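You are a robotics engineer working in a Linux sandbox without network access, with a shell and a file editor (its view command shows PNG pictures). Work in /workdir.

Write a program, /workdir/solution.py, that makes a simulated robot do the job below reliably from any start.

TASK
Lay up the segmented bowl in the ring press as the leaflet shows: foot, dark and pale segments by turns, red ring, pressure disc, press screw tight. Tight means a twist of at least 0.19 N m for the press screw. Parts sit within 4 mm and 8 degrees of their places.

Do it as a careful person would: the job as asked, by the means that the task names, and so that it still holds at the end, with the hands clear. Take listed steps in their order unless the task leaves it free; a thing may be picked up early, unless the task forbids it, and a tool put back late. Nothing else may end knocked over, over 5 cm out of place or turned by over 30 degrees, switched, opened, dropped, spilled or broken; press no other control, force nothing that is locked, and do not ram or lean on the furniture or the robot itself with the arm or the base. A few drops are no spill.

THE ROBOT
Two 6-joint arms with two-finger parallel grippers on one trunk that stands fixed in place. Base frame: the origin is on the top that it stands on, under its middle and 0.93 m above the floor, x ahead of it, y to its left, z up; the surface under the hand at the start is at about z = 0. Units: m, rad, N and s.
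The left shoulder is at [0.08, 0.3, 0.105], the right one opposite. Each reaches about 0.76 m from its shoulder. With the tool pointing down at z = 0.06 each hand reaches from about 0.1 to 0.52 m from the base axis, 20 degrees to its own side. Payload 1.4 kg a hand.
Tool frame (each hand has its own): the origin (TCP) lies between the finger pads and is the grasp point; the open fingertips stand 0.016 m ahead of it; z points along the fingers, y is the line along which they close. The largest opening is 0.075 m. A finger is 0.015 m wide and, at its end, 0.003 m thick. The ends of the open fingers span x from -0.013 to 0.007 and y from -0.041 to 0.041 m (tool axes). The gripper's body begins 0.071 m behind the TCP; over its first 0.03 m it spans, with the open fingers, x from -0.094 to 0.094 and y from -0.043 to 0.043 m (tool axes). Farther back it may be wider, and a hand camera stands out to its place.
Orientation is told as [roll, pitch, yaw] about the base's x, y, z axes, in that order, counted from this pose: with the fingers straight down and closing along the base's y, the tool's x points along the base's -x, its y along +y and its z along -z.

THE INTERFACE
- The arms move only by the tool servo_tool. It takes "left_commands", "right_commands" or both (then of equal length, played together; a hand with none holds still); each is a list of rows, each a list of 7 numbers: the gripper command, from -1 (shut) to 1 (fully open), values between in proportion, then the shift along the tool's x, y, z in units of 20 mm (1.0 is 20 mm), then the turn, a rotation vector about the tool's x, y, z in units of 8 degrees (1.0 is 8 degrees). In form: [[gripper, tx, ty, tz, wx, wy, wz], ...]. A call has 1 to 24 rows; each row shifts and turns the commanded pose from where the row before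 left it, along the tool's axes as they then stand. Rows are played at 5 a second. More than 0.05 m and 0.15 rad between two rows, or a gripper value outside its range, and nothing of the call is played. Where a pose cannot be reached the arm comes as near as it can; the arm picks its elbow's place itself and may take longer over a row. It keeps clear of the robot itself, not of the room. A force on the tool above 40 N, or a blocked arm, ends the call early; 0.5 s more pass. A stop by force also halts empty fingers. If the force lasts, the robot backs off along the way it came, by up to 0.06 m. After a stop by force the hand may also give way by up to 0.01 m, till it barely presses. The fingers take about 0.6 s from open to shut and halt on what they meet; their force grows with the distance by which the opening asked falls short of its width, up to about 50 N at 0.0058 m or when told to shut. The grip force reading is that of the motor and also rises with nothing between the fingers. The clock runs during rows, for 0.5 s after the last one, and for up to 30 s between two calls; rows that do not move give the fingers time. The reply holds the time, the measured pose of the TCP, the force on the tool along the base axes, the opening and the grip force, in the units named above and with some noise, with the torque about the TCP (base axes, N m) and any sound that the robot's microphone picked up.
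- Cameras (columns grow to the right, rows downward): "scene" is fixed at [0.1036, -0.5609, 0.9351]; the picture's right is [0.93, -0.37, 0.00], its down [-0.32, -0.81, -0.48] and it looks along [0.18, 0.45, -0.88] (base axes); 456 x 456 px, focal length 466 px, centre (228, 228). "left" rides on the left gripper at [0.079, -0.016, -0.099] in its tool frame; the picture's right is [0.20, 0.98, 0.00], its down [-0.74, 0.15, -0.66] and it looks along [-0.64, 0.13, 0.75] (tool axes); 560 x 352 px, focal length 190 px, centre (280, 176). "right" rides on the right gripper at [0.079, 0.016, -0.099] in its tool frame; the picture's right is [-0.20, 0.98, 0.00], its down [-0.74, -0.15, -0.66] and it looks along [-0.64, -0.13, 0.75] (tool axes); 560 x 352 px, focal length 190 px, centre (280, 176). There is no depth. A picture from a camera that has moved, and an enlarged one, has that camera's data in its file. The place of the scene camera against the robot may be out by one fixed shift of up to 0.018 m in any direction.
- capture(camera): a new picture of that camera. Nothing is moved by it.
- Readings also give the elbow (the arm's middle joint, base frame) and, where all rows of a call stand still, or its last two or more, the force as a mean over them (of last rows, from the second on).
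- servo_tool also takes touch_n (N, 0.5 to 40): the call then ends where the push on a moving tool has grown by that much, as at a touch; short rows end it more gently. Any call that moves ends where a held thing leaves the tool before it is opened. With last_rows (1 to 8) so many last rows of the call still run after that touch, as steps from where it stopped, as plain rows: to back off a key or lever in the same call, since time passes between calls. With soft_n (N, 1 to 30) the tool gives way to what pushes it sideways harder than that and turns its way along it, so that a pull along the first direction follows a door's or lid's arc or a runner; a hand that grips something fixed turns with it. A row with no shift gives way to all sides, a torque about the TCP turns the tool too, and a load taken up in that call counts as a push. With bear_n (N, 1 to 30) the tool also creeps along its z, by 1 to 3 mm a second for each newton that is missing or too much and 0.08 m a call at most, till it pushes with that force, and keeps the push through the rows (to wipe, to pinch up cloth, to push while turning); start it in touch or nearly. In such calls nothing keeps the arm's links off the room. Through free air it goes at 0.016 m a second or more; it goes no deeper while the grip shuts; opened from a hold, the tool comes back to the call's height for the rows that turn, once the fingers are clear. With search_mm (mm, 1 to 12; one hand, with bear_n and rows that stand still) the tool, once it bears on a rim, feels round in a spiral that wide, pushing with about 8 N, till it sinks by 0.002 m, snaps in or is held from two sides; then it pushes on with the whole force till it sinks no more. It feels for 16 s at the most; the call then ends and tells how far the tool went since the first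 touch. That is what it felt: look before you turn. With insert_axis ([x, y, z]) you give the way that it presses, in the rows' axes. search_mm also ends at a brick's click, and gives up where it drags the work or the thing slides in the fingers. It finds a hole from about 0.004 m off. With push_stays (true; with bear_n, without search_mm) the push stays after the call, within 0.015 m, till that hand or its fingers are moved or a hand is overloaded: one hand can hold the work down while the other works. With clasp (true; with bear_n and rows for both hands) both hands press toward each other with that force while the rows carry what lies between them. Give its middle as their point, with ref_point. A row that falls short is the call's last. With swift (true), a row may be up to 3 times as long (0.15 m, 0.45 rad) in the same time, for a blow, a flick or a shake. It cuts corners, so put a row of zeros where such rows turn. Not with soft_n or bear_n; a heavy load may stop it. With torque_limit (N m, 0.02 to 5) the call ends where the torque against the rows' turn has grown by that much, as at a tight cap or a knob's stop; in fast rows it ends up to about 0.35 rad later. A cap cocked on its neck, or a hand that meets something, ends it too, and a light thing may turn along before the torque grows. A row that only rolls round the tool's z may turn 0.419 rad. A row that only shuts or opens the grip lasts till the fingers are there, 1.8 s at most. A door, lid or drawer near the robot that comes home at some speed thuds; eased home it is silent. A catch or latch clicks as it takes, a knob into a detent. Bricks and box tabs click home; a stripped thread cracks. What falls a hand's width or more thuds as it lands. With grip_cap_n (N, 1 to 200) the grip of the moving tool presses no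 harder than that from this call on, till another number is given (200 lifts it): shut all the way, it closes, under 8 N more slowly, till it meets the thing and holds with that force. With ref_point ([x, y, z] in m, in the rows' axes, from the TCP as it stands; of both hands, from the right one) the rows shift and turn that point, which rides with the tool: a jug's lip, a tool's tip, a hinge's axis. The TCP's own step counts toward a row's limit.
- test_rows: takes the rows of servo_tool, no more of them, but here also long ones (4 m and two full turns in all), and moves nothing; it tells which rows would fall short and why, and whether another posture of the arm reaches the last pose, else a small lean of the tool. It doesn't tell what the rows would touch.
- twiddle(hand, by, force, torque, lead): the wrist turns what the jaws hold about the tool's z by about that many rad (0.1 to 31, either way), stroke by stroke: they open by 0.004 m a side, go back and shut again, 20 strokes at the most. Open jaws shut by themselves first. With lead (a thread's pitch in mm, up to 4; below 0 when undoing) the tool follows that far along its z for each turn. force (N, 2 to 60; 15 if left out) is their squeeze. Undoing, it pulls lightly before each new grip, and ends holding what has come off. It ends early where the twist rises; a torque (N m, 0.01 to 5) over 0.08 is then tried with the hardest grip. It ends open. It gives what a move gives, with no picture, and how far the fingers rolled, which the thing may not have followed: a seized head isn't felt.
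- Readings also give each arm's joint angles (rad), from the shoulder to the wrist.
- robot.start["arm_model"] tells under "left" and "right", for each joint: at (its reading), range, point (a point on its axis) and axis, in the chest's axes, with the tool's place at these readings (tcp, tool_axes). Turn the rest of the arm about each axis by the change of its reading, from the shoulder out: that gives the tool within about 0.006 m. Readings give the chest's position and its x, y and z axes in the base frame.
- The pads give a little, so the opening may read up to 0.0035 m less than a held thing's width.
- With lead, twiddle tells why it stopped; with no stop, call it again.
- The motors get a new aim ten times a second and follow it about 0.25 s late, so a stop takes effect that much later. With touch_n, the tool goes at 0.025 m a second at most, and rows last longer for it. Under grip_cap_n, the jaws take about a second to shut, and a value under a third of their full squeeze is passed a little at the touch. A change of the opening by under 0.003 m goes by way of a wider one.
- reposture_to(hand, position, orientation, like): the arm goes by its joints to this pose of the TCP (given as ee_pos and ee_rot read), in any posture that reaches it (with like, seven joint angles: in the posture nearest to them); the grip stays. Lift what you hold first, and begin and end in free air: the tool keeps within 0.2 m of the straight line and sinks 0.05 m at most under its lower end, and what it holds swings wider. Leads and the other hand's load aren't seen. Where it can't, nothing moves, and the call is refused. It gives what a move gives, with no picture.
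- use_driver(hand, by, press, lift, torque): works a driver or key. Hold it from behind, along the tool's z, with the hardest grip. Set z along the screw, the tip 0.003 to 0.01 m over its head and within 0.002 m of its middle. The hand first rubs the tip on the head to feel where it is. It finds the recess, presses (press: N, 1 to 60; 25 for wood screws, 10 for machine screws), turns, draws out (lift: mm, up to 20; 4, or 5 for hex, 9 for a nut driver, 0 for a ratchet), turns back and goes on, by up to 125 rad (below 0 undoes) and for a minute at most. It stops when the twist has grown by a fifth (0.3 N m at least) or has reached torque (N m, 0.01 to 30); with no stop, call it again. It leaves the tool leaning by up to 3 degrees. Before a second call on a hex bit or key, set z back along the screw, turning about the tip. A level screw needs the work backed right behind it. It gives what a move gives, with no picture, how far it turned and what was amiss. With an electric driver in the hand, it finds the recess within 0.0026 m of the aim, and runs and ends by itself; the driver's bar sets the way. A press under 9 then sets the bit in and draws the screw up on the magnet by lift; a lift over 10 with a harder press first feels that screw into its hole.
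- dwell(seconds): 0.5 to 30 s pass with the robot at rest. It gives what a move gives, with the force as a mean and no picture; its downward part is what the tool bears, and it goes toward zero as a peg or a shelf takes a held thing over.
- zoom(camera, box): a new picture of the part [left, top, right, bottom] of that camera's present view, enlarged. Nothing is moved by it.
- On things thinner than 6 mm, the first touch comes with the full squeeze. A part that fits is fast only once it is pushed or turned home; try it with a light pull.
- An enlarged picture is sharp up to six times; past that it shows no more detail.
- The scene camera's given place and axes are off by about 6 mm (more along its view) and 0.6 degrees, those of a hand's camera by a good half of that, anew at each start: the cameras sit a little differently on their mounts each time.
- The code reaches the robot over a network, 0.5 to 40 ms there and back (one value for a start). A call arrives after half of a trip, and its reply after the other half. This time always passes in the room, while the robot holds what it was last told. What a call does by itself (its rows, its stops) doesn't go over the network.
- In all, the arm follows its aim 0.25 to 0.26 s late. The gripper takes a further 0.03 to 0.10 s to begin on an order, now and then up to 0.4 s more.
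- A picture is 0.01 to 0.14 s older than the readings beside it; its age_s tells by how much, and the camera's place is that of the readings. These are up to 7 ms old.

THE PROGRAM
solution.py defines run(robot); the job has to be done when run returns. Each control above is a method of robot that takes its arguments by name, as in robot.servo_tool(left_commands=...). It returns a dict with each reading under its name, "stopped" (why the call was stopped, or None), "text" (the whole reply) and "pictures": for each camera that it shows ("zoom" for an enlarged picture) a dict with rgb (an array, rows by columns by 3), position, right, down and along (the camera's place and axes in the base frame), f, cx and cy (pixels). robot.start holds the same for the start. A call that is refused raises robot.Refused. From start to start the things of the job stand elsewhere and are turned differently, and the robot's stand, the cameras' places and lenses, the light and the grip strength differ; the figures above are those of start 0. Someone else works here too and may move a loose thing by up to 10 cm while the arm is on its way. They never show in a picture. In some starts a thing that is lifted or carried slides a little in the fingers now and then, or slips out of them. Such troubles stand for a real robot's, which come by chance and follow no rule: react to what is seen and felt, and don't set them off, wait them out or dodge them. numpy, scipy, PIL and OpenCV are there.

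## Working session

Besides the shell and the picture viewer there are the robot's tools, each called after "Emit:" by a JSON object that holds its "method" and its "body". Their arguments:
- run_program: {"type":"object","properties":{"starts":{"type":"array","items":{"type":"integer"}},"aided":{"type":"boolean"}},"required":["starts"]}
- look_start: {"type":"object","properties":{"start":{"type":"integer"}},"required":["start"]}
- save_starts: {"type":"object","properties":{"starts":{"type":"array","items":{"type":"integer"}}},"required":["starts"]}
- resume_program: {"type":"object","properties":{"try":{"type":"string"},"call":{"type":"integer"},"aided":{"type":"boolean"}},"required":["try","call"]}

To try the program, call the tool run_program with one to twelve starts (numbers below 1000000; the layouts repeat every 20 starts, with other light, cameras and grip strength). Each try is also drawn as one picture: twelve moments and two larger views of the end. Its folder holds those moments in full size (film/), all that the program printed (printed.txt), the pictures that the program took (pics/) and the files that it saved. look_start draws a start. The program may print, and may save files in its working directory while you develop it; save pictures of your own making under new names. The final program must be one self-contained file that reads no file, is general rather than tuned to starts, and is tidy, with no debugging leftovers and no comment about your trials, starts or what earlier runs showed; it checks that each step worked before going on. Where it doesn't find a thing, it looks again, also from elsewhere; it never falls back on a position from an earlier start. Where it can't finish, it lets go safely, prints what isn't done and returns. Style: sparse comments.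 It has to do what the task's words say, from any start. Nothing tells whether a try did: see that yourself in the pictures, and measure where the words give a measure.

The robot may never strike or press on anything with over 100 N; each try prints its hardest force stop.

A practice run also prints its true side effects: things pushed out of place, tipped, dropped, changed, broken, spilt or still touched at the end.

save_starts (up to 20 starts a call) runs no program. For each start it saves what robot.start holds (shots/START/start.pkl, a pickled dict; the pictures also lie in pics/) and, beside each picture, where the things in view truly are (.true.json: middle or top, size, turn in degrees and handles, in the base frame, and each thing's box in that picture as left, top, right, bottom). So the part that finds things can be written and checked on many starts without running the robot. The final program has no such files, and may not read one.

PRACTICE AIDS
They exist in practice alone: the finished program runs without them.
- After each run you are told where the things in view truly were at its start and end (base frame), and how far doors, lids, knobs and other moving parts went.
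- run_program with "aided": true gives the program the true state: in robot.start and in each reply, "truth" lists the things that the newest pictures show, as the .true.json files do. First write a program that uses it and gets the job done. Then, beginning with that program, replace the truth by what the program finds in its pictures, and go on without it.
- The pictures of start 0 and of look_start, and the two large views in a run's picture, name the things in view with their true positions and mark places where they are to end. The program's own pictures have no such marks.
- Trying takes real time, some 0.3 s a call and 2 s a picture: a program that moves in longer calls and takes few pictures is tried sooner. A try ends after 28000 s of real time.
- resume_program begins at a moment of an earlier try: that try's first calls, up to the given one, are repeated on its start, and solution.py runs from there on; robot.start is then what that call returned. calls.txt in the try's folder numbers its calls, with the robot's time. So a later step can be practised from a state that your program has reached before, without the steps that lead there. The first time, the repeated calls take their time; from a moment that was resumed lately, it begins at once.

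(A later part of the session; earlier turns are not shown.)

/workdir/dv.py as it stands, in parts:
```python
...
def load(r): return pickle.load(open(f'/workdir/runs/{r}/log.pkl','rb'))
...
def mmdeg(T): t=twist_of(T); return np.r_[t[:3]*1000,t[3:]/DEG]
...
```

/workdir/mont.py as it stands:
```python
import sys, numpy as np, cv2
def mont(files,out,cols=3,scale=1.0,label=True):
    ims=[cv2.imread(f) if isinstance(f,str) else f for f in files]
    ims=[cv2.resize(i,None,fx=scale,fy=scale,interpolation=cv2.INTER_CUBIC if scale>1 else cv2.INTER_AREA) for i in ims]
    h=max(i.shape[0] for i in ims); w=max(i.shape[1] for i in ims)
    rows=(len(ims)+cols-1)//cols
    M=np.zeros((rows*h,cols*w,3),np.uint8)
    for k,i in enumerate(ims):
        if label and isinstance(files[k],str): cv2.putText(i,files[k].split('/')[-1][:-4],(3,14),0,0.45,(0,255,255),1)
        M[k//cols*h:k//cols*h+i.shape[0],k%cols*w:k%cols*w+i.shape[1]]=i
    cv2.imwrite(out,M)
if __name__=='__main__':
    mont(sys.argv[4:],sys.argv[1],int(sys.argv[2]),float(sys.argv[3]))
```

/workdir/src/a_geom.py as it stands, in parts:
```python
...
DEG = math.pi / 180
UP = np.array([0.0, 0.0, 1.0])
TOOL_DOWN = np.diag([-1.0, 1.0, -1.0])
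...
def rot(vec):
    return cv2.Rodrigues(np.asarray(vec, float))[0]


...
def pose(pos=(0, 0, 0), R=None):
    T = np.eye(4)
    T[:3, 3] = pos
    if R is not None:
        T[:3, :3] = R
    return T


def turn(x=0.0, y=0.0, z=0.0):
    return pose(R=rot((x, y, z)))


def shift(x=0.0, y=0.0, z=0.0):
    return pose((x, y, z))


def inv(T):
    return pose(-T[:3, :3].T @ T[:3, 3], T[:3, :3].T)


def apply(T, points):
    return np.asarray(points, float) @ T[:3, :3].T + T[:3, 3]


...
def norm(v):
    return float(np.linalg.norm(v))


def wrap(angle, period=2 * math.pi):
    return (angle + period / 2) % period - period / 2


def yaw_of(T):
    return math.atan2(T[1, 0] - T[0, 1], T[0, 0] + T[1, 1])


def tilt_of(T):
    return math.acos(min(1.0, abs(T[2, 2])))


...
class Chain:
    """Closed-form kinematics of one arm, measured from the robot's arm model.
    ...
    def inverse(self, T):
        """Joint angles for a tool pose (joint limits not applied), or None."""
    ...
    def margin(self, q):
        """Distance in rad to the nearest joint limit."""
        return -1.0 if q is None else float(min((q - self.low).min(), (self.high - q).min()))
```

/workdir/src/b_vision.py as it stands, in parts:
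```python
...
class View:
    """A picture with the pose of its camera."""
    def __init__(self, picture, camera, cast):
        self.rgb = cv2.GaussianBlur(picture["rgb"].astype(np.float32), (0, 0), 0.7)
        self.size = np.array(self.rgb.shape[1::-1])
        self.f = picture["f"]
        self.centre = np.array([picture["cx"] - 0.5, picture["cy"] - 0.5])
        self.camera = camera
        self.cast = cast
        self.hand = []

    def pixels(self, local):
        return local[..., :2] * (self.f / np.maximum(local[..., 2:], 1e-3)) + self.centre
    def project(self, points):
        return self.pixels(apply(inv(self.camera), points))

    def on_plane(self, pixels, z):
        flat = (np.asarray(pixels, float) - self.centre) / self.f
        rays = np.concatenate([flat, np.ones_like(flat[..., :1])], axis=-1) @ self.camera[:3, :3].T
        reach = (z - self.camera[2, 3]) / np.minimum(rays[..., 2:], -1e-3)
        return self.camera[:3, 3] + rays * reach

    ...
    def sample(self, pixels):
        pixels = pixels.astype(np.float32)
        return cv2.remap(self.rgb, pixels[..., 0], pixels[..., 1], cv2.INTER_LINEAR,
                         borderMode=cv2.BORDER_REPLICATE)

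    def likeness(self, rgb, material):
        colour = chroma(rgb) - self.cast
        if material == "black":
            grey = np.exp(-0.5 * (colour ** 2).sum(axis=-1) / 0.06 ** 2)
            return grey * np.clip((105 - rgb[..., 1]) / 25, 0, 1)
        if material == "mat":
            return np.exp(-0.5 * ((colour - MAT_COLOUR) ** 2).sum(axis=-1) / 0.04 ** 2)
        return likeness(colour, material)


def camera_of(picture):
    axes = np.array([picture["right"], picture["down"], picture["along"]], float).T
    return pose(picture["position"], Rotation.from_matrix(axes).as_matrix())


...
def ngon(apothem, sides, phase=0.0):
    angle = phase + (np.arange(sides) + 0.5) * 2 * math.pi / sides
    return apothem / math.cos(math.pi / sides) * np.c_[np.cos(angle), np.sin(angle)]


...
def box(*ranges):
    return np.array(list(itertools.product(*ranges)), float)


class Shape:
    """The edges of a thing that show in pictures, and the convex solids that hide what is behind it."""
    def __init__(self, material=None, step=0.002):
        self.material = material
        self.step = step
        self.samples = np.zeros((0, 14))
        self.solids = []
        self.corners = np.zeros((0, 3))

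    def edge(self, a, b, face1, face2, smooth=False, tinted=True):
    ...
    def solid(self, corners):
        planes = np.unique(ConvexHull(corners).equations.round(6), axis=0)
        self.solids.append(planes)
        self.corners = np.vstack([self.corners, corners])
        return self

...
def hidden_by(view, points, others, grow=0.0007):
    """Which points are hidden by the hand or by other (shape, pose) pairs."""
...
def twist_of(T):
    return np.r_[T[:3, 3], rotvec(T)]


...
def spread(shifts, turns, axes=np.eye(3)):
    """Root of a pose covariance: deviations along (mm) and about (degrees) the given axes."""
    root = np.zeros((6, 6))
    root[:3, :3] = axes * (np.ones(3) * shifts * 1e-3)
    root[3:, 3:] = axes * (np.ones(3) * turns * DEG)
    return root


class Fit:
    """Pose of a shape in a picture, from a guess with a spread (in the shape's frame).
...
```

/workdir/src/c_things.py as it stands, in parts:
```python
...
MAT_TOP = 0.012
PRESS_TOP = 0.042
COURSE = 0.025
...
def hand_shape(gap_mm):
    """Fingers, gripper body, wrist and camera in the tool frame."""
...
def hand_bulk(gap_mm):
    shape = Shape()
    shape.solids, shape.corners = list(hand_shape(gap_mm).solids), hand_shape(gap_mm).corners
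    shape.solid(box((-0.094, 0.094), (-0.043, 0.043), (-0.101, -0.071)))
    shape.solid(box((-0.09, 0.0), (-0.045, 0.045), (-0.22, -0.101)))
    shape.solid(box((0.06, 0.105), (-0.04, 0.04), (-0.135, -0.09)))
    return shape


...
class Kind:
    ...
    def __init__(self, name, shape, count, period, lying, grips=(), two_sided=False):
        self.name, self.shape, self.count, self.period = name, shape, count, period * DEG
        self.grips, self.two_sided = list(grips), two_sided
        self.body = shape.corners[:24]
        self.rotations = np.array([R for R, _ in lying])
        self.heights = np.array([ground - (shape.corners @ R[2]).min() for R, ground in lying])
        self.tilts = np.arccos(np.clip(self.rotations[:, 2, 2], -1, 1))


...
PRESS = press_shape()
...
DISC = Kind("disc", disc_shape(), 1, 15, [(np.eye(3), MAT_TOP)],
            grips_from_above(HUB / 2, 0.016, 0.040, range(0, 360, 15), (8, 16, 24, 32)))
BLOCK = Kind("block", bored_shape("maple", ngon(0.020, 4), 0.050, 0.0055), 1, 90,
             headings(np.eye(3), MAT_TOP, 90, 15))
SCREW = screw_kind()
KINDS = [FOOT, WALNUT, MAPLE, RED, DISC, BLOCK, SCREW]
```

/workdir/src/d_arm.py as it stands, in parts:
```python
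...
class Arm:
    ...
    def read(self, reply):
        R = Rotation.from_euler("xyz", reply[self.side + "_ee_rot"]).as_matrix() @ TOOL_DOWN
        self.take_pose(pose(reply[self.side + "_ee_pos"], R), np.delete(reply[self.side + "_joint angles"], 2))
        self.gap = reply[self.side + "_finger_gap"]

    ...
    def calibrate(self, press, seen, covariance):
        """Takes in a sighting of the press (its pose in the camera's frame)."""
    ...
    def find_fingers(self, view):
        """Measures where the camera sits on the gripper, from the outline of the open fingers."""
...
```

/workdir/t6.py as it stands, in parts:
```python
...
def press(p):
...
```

```bash
cd /workdir; python - <<'EOF'
s=open('src/b_vision.py').read()
s=s.replace('''        self.solids = []
        self.corners = np.zeros((0, 3))
''','''        self.solids, self.hulls = [], []
        self.corners = np.zeros((0, 3))
''')
s=s.replace('''        self.solids.append(planes)
''','''        self.solids.append(planes)
        self.hulls.append(corners)
''')
s=s.replace('''    def likeness(self, rgb, material):
''','''    def outline(self, items, grow=0):
        """Mask of the pixels that the (shape, pose) pairs cover."""
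        mask = np.zeros(self.size[::-1], np.uint8)
        for shape, T in items:
            for hull in shape.hulls:
                local = apply(inv(self.camera) @ T, hull)
                if local[:, 2].min() > 0.005:
                    pixels = np.clip(self.pixels(local), -5000, 5000).round().astype(np.int32)
                    cv2.fillConvexPoly(mask, cv2.convexHull(pixels), 1)
        kernel = np.ones((2 * abs(grow) + 1,) * 2)
        return (cv2.dilate(mask, kernel) if grow > 0 else cv2.erode(mask, kernel)) > 0

    def mask(self, material):
        if material not in self.masks:
            mask = (self.likeness(self.rgb, material) > 0.3).astype(np.uint8)
            self.masks[material] = cv2.medianBlur(mask, 3) > 0
        return self.masks[material]

    def likeness(self, rgb, material):
''')
s=s.replace('''        self.hand = []
''','''        self.hand = []
        self.masks = {}
''')
open('src/b_vision.py','w').write(s)
s=open('src/c_things.py').read()
s=s.replace('''    shape.solids, shape.corners = list(hand_shape(gap_mm).solids), hand_shape(gap_mm).corners
''','''    for hull in hand_shape(gap_mm).hulls:
        shape.solid(hull)
''')
s=s.replace("self.body = shape.corners[:24]","self.body = Shape().solid(shape.hulls[0])")
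open('src/c_things.py','w').write(s)
EOF
cat > src/e_scene.py <<'EOF'
# ---------------------------------------------------------------- what is known of the table

WORK_AREA = np.array([(0.08, -0.75), (0.60, 0.65)])
RAYS = ngon(math.cos(math.pi / 24), 24)
FLIP = turn(y=math.pi)


class Part:
    def __init__(self, kind, T):
        self.kind, self.T = kind, T
        self.goal = None
        self.score = 0.0
        self.seen = None
        self.failures = 0

    @property
    def item(self):
        return self.kind.shape, self.T

    def take(self, fit, view):
        upside_down = self.kind.two_sided and fit.T[2, 2] < 0
        self.T, self.score, self.seen = fit.T @ FLIP if upside_down else fit.T, fit.score, view


def apart(A, B):
    return norm(A[:3, 3] - B[:3, 3])


def match_outline(view, kind, centres, lengths, cut, ground):
    """Poses of a kind whose outline fits rays cast from candidate centres in a blob, best first."""
    middle = centres.mean(axis=0)
    places = np.array([view.on_plane(middle, ground + z) for z in kind.heights])
    corners = np.einsum("hij,kj->hki", kind.rotations, kind.body.corners) + places[:, None]
    support = ((view.project(corners) - middle) @ RAYS.T).max(axis=1)
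    reach = (support[:, None] / np.maximum(RAYS @ RAYS.T, 1e-3)).min(axis=2)
    millimetre = 1e-3 * view.f / norm(places[0] - view.camera[:3, 3])
    miss = ((lengths[:, None] - reach[None]) / (1.5 * millimetre + 0.7)).astype(np.float32)
    cost = np.where(miss > 0, np.minimum(miss ** 2, 2.5), np.minimum(miss ** 2, 9) * ~cut[:, None]).mean(axis=2)
    best = cost.argmin(axis=0)
    cost = cost.min(axis=0) + 0.15 * (kind.tilts > 0.1)
    found = []
    for h in np.argsort(cost)[:40]:
        R = kind.rotations[h]
        if cost[h] < 2.0 and all(np.trace(R.T @ T[:3, :3]) < 1 + 2 * math.cos(22 * DEG) for _, T in found):
            found.append((cost[h], pose(view.on_plane(centres[best[h]], ground + kind.heights[h]), R)))
    return found


class Scene:
    def __init__(self):
        self.press = None
        self.parts = []
        xs, ys = (np.arange(low, high, 0.01) for low, high in WORK_AREA.T)
        self.cells = np.stack(np.meshgrid(xs, ys, [MAT_TOP], indexing="ij"), axis=-1)[:, :, 0]
        self.mat = np.zeros(self.cells.shape[:2], bool)

    def items(self, near=None, but=()):
        found = [part.item for part in self.parts if part not in but]
        if self.press is not None:
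            found.append((PRESS, self.press))
        return [(shape, T) for shape, T in found if near is None or apart(T, near) < 0.2]

    def of_kind(self, kind):
        return [part for part in self.parts if part.kind is kind]

    def in_work_area(self, point):
        inside = ((point[:2] > WORK_AREA[0]) & (point[:2] < WORK_AREA[1])).all()
        return inside and (self.press is None or abs(point[1] - self.press[1, 3]) < 0.58)

    def fence_guesses(self, view):
        """Poses of the press that the blue of its fence suggests."""
        points = view.on_plane(np.argwhere(view.mask("fence"))[:, ::-1], PRESS_TOP + 0.004)
        points = points[((points[:, :2] > WORK_AREA[0]) & (points[:, :2] < WORK_AREA[1])).all(axis=1), :2]
        if len(points) < 60:
            return []
        points = points[::max(1, len(points) // 400)]
        centres = (points[::4, None] + 0.067 * RAYS).reshape(-1, 2)
        off = abs(np.linalg.norm(centres[:, None] - points, axis=2) - 0.067)
        centre = centres[np.exp(-(off / 0.007) ** 2).sum(axis=1).argmax()]
        return [pose((*centre, PRESS_TOP), rot(UP * yaw * DEG)) for yaw in (0, 11, -11, 22)]

    def sight_press(self, arm, view):
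        """Finds the press in the picture, and from it the camera's true pose."""
        others = [part.item for part in self.parts]
        fits = []
        if len(arm.sightings) >= 3:
            fits.append(Fit(view, PRESS, self.press, spread(2, 1), others))
        if not fits or fits[0].cover < 0.6:
            for guess in self.fence_guesses(view):
                rough = Fit(view, PRESS, guess, spread(5, 3), others, reaches=(18, 9, 4))
                fits.append(Fit(view, PRESS, rough.T, spread(8, 5), others, reaches=(7, 4, 3)))
        fit = max(fits, key=lambda fit: fit.score * (fit.count > 100), default=None)
        note("press", view.number, fit and (fit.score, fit.cover, fit.count))  # dev
        if fit is None or fit.count <= 100 or fit.cover < 0.5:
            return False
        if self.press is None:
            self.press = pose((*fit.T[:2, 3], PRESS_TOP), rot(UP * wrap(yaw_of(fit.T), 45 * DEG)))
        twist = yaw_of(inv(self.press) @ fit.T)
        back = turn(z=wrap(twist, 45 * DEG) - twist)
        found, axes = fit.T @ back, np.kron(np.eye(2), back[:3, :3])
        if len(arm.sightings) >= 6 and (apart(found, self.press) > 0.008 or abs(wrap(twist, 45 * DEG)) > 3 * DEG):
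            if fit.cover < 0.7:
                return False
            self.move_press(pose((*found[:2, 3], PRESS_TOP), rot(UP * yaw_of(found))))
        note("press off", millis(inv(self.press) @ found))  # dev
        before = view.camera
        arm.calibrate(self.press, inv(before) @ found, axes.T @ fit.covariance @ axes)
        view.camera = arm.tool @ arm.mount
        view.hand = [(shape, arm.tool) for shape, _ in view.hand]
        if arm.held:
            arm.held.T = view.camera @ inv(before) @ arm.held.T
        return True

    def move_press(self, T):
        note("PRESS MOVED", millis(inv(self.press) @ T))  # dev
        for part in self.parts:
            if part.goal is not None:
                part.T = T @ inv(self.press) @ part.T
        self.press = T

    def showing(self, view, part):
        """The share of a part that the picture should show, and how much of that has the part's colour."""
        corners = part.kind.body.corners
        points = apply(part.T, 0.75 * corners + 0.25 * corners.mean(axis=0))
        local = apply(inv(view.camera), points)
        pixels = view.pixels(local)
        clear = view.inside(pixels, 6) & (local[:, 2] > 0.03)
        if clear.any():
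            top = apply(part.T, corners)[:, 2].max()
            eye = view.camera[:3, 3]
            rise = np.clip((top - points[:, 2]) / np.maximum(eye[2] - points[:, 2], 0.01), 0, 0.5)
            above = points + rise[:, None] * (eye - points)
            clear &= ~hidden_by(view, above, self.items(part.T, [part]))
        columns, rows = pixels[clear].round().astype(int).T
        return clear.mean(), view.mask(part.kind.shape.material)[rows, columns].mean() if clear.any() else 0.0

    def observe(self, view, held=None):
        """Updates the loose parts that the picture shows, drops those that are gone and adds new ones."""
        doubtful = {}
        for part in [part for part in self.parts if part is not held and part.goal is None]:
            shown, coloured = self.showing(view, part)
            if shown < 0.7 or view.f / apart(part.T, view.camera) < 450:
                continue
            fit = Fit(view, part.kind.shape, part.T, spread(3, 3), self.items(part.T, [part]))
            if self.convincing(view, part.kind, fit):
                part.take(fit, view)
            if part.seen is not view or fit.score < 0.62:
                doubtful[part] = fit.score if part.seen is view else 0.0
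                if part.seen is not view and coloured < 0.35:
                    note("gone", view.number, part.kind.name, millis(part.T))  # dev
                    self.parts.remove(part)
        for material in ("red", "walnut", "foot", "hub", "maple", "black"):
            self.detect(view, material, doubtful)
        self.map_mat(view)
        record(view, self)  # dev

    def convincing(self, view, kind, fit):
        if fit.score < 0.42 or fit.cover < 0.62 or not self.in_work_area(fit.T[:3, 3]):
            return False
        inner = view.outline([(kind.body, fit.T)], -1) & ~view.outline(view.hand)
        low = apply(fit.T, kind.shape.corners)[:, 2].min()
        high = 0.105 if self.press is not None and apart(fit.T, self.press) < 0.16 else 0.045
        return inner.any() and view.mask(kind.shape.material)[inner].mean() > 0.6 and -0.02 < low < high

    def detect(self, view, material, doubtful):
        known = [part.item for part in self.parts if part not in doubtful]
        if material != "hub":
            known += [part.item for part in doubtful if part.kind is DISC]
        covered = view.outline(view.hand + known, 2)
        contours, _ = cv2.findContours((view.mask(material) & ~covered).astype(np.uint8), cv2.RETR_EXTERNAL,
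                                       cv2.CHAIN_APPROX_NONE)
        blobs = cv2.drawContours(np.zeros(covered.shape, np.uint8), contours, -1, 1, -1) * ~covered
        depth = cv2.distanceTransform(np.pad(blobs, 1), cv2.DIST_L2, 5)[1:-1, 1:-1]
        rows, columns = np.nonzero(depth > 3)
        ground = view.on_plane(np.c_[columns, rows], 0.03)
        size = depth[rows, columns] * np.linalg.norm(ground - view.camera[:3, 3], axis=1) / view.f
        left = (size > 0.009) & ((ground[:, :2] > WORK_AREA[0]) & (ground[:, :2] < WORK_AREA[1])).all(axis=1)
        for _ in range(16):
            if not left.any():
                break
            peak = np.argmax(size * left)
            seed, radius = np.array([columns[peak], rows[peak]]), depth[rows[peak], columns[peak]]
            left &= np.hypot(columns - seed[0], rows - seed[1]) > 1.2 * radius
            found = self.identify(view, material, np.where(covered, 2, blobs), seed, radius, doubtful)
            if found:
                kind, fit = found
                taken = view.outline([(kind.shape, fit.T)], 2)
                covered |= taken
                left &= ~taken[rows, columns]
                self.admit(view, kind, fit, doubtful)

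    def identify(self, view, material, blobs, seed, radius, doubtful):
        """The kind and pose that best explain the blob round a seed pixel."""
        grid = np.linspace(-0.6, 0.6, 7) * radius
        centres = seed + box(grid, grid)
        steps = np.linspace(0, 4 * radius, 64)
        spots = np.round(centres[:, None, None] + RAYS[None, :, None] * steps[:, None]).astype(int) + 1
        state = np.pad(blobs, 1, constant_values=2)[np.clip(spots[..., 1], 0, view.size[1] + 1),
                                                    np.clip(spots[..., 0], 0, view.size[0] + 1)]
        state[..., -1] = 0
        ends = (state != 1).argmax(axis=2)
        cut = np.take_along_axis(state, ends[..., None], 2)[..., 0] == 2
        if cut.mean() > 0.45:
            return None
        grounds = [0.0]
        if self.press is not None and norm(view.on_plane(seed, 0.07)[:2] - self.press[:2, 3]) < 0.11:
            grounds += [PRESS_TOP - MAT_TOP + layer * COURSE for layer in range(3)]
        best, best_score = None, 0.0
        for kind in KINDS:
            if kind.shape.material != material:
                continue
            guesses = [guess for ground in grounds for guess in
                       match_outline(view, kind, centres, steps[ends] - steps[1] / 2, cut, ground)]
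            for cost, T in sorted(guesses, key=lambda guess: guess[0])[:14 if kind is SCREW else 6]:
                fit = Fit(view, kind.shape, T, spread(4, 3 if kind in (DISC, BLOCK) else 6),
                          self.items(T, list(doubtful)))
                score = fit.score - 0.04 * (8 * DEG < tilt_of(fit.T) < 70 * DEG)
                if score > best_score and self.convincing(view, kind, fit):
                    best, best_score = (kind, fit), score
                if best_score > 0.78:
                    return best
        return best

    def admit(self, view, kind, fit, doubtful):
        """Takes a find in, unless a better one of the same spot stands against it."""
        rivals = [part for part in self.parts if apart(part.T, fit.T) < 0.022 and part.goal is None]
        if any(doubtful.get(part, 1.0) > fit.score for part in rivals):
            return
        part = next((part for part in rivals if part.kind is kind), None) or Part(kind, fit.T)
        note("found", view.number, kind.name, millis(fit.T), fit.score, len(rivals))  # dev
        if kind.count == 1:
            rivals += [other for other in self.of_kind(kind) if other.goal is None and other.score < fit.score - 0.1]
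        self.parts = [other for other in self.parts if other not in rivals] + [part]
        doubtful.pop(part, None)
        part.take(fit, view)

    def map_mat(self, view):
        local = apply(inv(view.camera), self.cells)
        pixels = view.pixels(local)
        seen = view.inside(pixels) & (local[..., 2] > 0.05)
        self.mat |= seen & (view.likeness(view.sample(pixels), "mat") > 0.5)
EOF
cat > src/y_dev.py <<'EOF'
import os, pickle, time
_NOTES = None
_RECORDS = []
def millis(T):
    t = twist_of(T)
    return "[" + " ".join("%.1f" % v for v in np.r_[t[:3] * 1000, t[3:] / DEG]) + "]"
def _fmt(a):
    if isinstance(a, (float, np.floating)): return "%.3g" % a
    if isinstance(a, (tuple, list, np.ndarray)): return "(" + " ".join(_fmt(x) for x in a) + ")"
    return str(a)
def note(*a):
    if _NOTES is not None:
        _NOTES.write(" ".join(_fmt(x) for x in a) + "\n"); _NOTES.flush()
def record(view, scene):
    r = dict(n=getattr(view, "number", 0), camera=view.camera, cast=view.cast, press=scene.press, hand=view.hand and view.hand[0][1],
             parts=[(p.kind.name, p.T, p.seen is view, p.score) for p in scene.parts])
    if _NOTES is not None and _NOTES is not sys.stdout:
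        with open("records.pkl", "ab") as f: pickle.dump(r, f)
import sys
class Counting:
    def __init__(self, robot):
        self._r, self.count, self.start, self.Refused, self.t = robot, 0, robot.start, robot.Refused, 0
    def __getattr__(self, name):
        f = getattr(self._r, name)
        def call(**k):
            r = f(**k); self.count += 1; self.t = r.get("t", self.t)
            with open("replies.pkl", "ab") as fh:
                pickle.dump((self.count, name, k, {a: b for a, b in r.items() if a != "pictures"}), fh)
            return r
        return call
EOF
cat > t17.py <<'EOF'
from dv import *
import dv,sys
class R: 
    count=0
for s in [int(a) for a in sys.argv[1:]] or (0,1,3,6):
    D=load('006_start%d'%s); L=D['log']
    try: L=L+[e for e in load('007_start%d'%s)['log'] if e['tag'] in('screw','screwz')]
    except: pass
    r=R(); r.start=D['start']; sc=Scene(); A={h:Arm(r,h) for h in ('left','right')}
    def look(e):
        a=A[e['hand']]; r.capture=lambda camera:{'pictures':{camera:e['pic']}}; a.gap=e['gap']; a.q=e['q']; return a,a.look()
    t0=time.time()
    for e in L:
        if e['tag'] in ('pressz','f75'):
            a,v=look(e)
            if e['tag']=='f75': a.find_fingers(v); continue
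            ok=sc.sight_press(a,v); print('%d'%ok,end='')
    print(' ',time.time()-t0,mmdeg(sc.press))
    for a in A.values(): print(a.error[:6]/DEG,a.error[6:9]*1e3,a.error[9:12]/DEG,mmdeg(inv(a.lens)@a.mount),len(a.mounts))
    t0=time.time(); n=0
    for e in L:
        if e['tag'] in('survey','screw','screwz'):
            a,v=look(e); a.local=np.eye(4); a,v=look(e); sc.observe(v); n+=1
    print('per view',(time.time()-t0)/n,n)
    tr={}
    for f in glob.glob(f'shots/{s}/pics/*.true.json'):
        for t in json.load(open(f))['things']: tr[t['name']]=t
    for p in sorted(sc.parts,key=lambda p:p.kind.name):
        t=min(tr.values(),key=lambda t:norm(np.array(t['centre'])-p.T[:3,3])); d=(p.T[:3,3]-t['centre'])*1e3
        print(p.kind.name.ljust(7),p.T[:3,3]*1e3,'%.2f'%p.score,'tilt %d'%(tilt_of(p.T)/DEG),*((t['name'][:9],d,t['tilt'],'%.1f'%(wrap(yaw_of(p.T)-t['yaw']*DEG,p.kind.period)/DEG)) if norm(d)<25 else ()))
EOF
python t17.py 0 3
```

```text
11111111111111111111  2.45979905128479 [359.83 -18.03  42.     0.     0.     3.91]
[-2.47  0.12  0.38  2.09 -0.68 -2.7 ] [ -4.28 -24.72  -5.47] [ 0.53 -1.2   0.3 ] [ 2.31  0.86 -1.87 -0.23 -0.1  -0.3 ] 1
[ 3.31  0.62  0.31  0.5   2.26 -1.51] [ 20.64 -20.37  -2.7 ] [ 0.14 -0.67  0.41] [-0.62 -0.32 -1.33 -0.03  0.16  0.27] 1
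per view 0.43142056465148926 12
block   [483.79 245.34  36.24] 0.77 tilt 0
disc    [ 501.32 -220.34   36.22] 0.62 tilt 3
foot    [437.19 131.92  16.33] 0.71 tilt 1 eight-sid [-5.81 -8.08 -1.67] 0 2.9
maple   [283.07 125.24  20.69] 0.82 tilt 1
maple   [412.81 303.19  19.  ] 0.69 tilt 0 maple bow [-17.19  -7.81  -6.  ] 0 5.2
maple   [315.84 297.57  19.37] 0.74 tilt 0
maple   [249.48 221.11   9.17] 0.86 tilt 14
red     [ 183.62 -170.52    6.43] 0.72 tilt 2
red     [ 370.66 -228.34   17.27] 0.84 tilt 2
red     [ 366.77 -162.21   15.77] 0.90 tilt 1
red     [ 374.69 -294.27   17.64] 0.85 tilt 6 red bowl  [ 16.69 -12.27  -7.36] 0 0.9
red     [ 281.37 -256.02   18.42] 0.82 tilt 5
red     [ 264.42 -449.75    6.38] 0.84 tilt 0
red     [ 194.56 -312.44    8.58] 0.66 tilt 17
red     [ 372.93 -430.91    7.63] 0.72 tilt 2
screw   [481.73 245.89 113.96] 0.67 tilt 0
walnut  [322.78 219.81  18.97] 0.65 tilt 19
walnut  [394.15 225.82  20.09] 0.78 tilt 0 walnut bo [-10.85 -10.18  -4.91] 0 3.1
walnut  [205.81 331.68  15.64] 0.74 tilt 14
walnut  [191.12  45.05  21.87] 0.52 tilt 12
11111111111  1.2098078727722168 [ 365.64 -124.8    42.      0.      0.     -4.15]
[-0.94  0.99  0.28  0.71 -2.7  -0.36] [ 6.86 -3.58  3.78] [-0.13  0.41  0.12] [-0.76 -4.15 -2.18 -0.31 -0.25 -0.26] 1
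[-3.73  0.59 -0.36  2.76 -1.94  2.71] [ 2.66  1.58 -7.37] [-0.47 -1.02 -0.46] [-1.82  0.15  2.83 -0.24  0.15  0.72] 1
per view 0.42522144317626953 12
block   [505.98 136.63  34.36] 0.81 tilt 0
disc    [ 482.32 -340.88   35.88] 0.62 tilt 3
foot    [412.73  40.43  14.09] 0.77 tilt 0 eight-sid [ 2.73 -6.57 -3.91] 0 -4.5
maple   [336.39  41.24  16.77] 0.73 tilt 0
maple   [349.66 268.83  15.4 ] 0.73 tilt 1
maple   [420.14 221.52  14.87] 0.84 tilt 1 maple bow [ 15.14   1.52 -10.13] 0 -3.6
red     [ 174.46 -243.99   10.01] 0.71 tilt 14
red     [ 350.39 -330.88   18.13] 0.83 tilt 1
red     [ 345.14 -395.53   20.93] 0.85 tilt 8
red     [ 264.75 -426.34   17.29] 0.82 tilt 4
red     [ 355.26 -264.99   16.79] 0.94 tilt 0
red     [ 255.99 -324.88   16.86] 0.81 tilt 0
red     [ 300.63 -516.02   15.75] 0.68 tilt 21 red bowl  [-19.37 -11.02  -3.25] 18 -8.5
red     [ 160.1  -444.36   28.76] 0.61 tilt 75
screw   [527.76  31.    32.69] 0.61 tilt 79
walnut  [195.17 222.23  14.13] 0.74 tilt 40
walnut  [209.83  36.55  18.26] 0.75 tilt 6
walnut  [414.8  128.45  18.33] 0.77 tilt 0 walnut bo [ 9.8  -7.55 -6.67] 0 -4.1
walnut  [345.3  107.98  16.54] 0.65 tilt 1
```

```bash
cd /workdir; cat > t18.py <<'EOF'
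from dv import *
st=load('006_start0')['start']
C={h:Chain(st['arm_model'][h],np.array(st['chest position'])) for h in ('left','right')}
print(C['left'].low/DEG,C['left'].high/DEG)
for s in range(20):
    d=pickle.load(open(f'shots/{s}/start.pkl','rb')); p=d['pictures']['scene']; v=View(p,camera_of(p),np.zeros(2)); sc=Scene()
    g=sc.fence_guesses(v); print(s,g[0][:2,3]*1000 if g else None,end='; ')
print()
for py in (0.09,-0.01,-0.06,-0.11,-0.21):
    for kind,ap,z,ph in ((WALNUT,.0455,.0125,0),(RED,.058,.0375,22.5)):
        row=[]
        for k in range(8):
            T=pose((0.36,py,PRESS_TOP+0.003))@turn(z=(k*45+ph-90)*DEG)@shift(0,ap,z+0.012)
            row.append('/'.join('%3d'%(max(c.margin(c.inverse(T@g.G)) for g in kind.grips)/DEG) for c in C.values()))
        print(py,kind.name.ljust(7),' '.join(row))
    for z in (0.155,0.24):
        out=[]
        for c in C.values():
            az=math.atan2(py-c.base[1],0.3)
            out.append([next((l for l in range(0,80) if c.margin(c.inverse(pose((0.36,py,z),rot((0,0,az+r*DEG))@rot((0,-l*DEG,0))@TOOL_DOWN)))>2*DEG),-1) for r in (-60,-30,0,30,60)])
        print('   screw z',z,out)
EOF
python t18.py
```

```text
[-148.  -88.    2.  -88.    2. -118.] [173. 118. 175.  88. 178. 118.]
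0 [371.22 -17.76]; 1 [344.76 -15.82]; 2 [359.4   85.36]; 3 None; 4 None; 5 None; 6 None; 7 [365.31 -69.26]; 8 [296.84  10.03]; 9 [354.49 -59.74]; 10 [ 415.52 -105.53]; 11 [367.7   -0.36]; 12 [344.84 -37.63]; 13 None; 14 None; 15 [345.78 -33.4 ]; 16 None; 17 None; 18 [ 356.3  -121.42]; 19 None; 
0.09 walnut   32/ 30  54/-57  50/ 14  21/ 46  40/ 43  56/  8  44/ 35  14/ 49
0.09 red      40/-57  50/-57  34/ 27  19/ 44  47/ 26  48/ 12  24/ 42   9/ 37
   screw z 0.155 [[5, 5, 5, 5, 5], [35, 24, 22, 24, 35]]
   screw z 0.24 [[40, 23, 21, 23, 40], [58, 39, 36, 39, 58]]
-0.01 walnut   34/ 34  53/  1  44/ 36  15/ 54  45/ 44  53/ 16  33/ 45  -4/ 54
-0.01 red      41/  8  48/ 10  24/ 42  26/ 48  48/ 25  40/ 26   4/ 49   6/ 41
   screw z 0.155 [[19, 13, 12, 13, 19], [16, 11, 11, 11, 16]]
   screw z 0.24 [[47, 29, 26, 29, 47], [45, 28, 25, 28, 46]]
-0.06 walnut   32/ 34  51/ 10  38/ 42  11/ 55  44/ 42  49/ 20  24/ 49 -57/ 54
-0.06 red      39/  9  45/ 20  18/ 46  26/ 48  46/ 21  34/ 31 -57/ 50 -57/ 41
   screw z 0.155 [[28, 19, 18, 19, 28], [9, 7, 7, 7, 9]]
   screw z 0.24 [[53, 34, 31, 34, 53], [42, 25, 22, 25, 42]]
-0.11 walnut   27/ 31  47/ 17  32/ 46   6/ 55  42/ 38  43/ 23 -57/ 51 -57/ 53
-0.11 red      35/  9  40/ 27   8/ 48  25/ 46  42/ 17  21/ 35 -57/ 50 -57/ 39
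   screw z 0.155 [[40, 28, 25, 28, 40], [3, 4, 4, 4, 3]]
   screw z 0.24 [[62, 42, 38, 42, 62], [40, 23, 20, 23, 40]]
-0.21 walnut  -57/ 22 -57/ 30 -57/ 51 -57/ 47  23/ 26 -57/ 34 -57/ 47 -57/ 48
-0.21 red     -57/ 12 -57/ 37 -57/ 49 -57/ 36 -57/ 16 -57/ 42 -57/ 48 -57/ 31
   screw z 0.155 [[70, 47, 42, 47, 70], [0, 0, 0, 0, 0]]
   screw z 0.24 [[-1, 59, 54, 59, -1], [39, 21, 18, 21, 39]]
```

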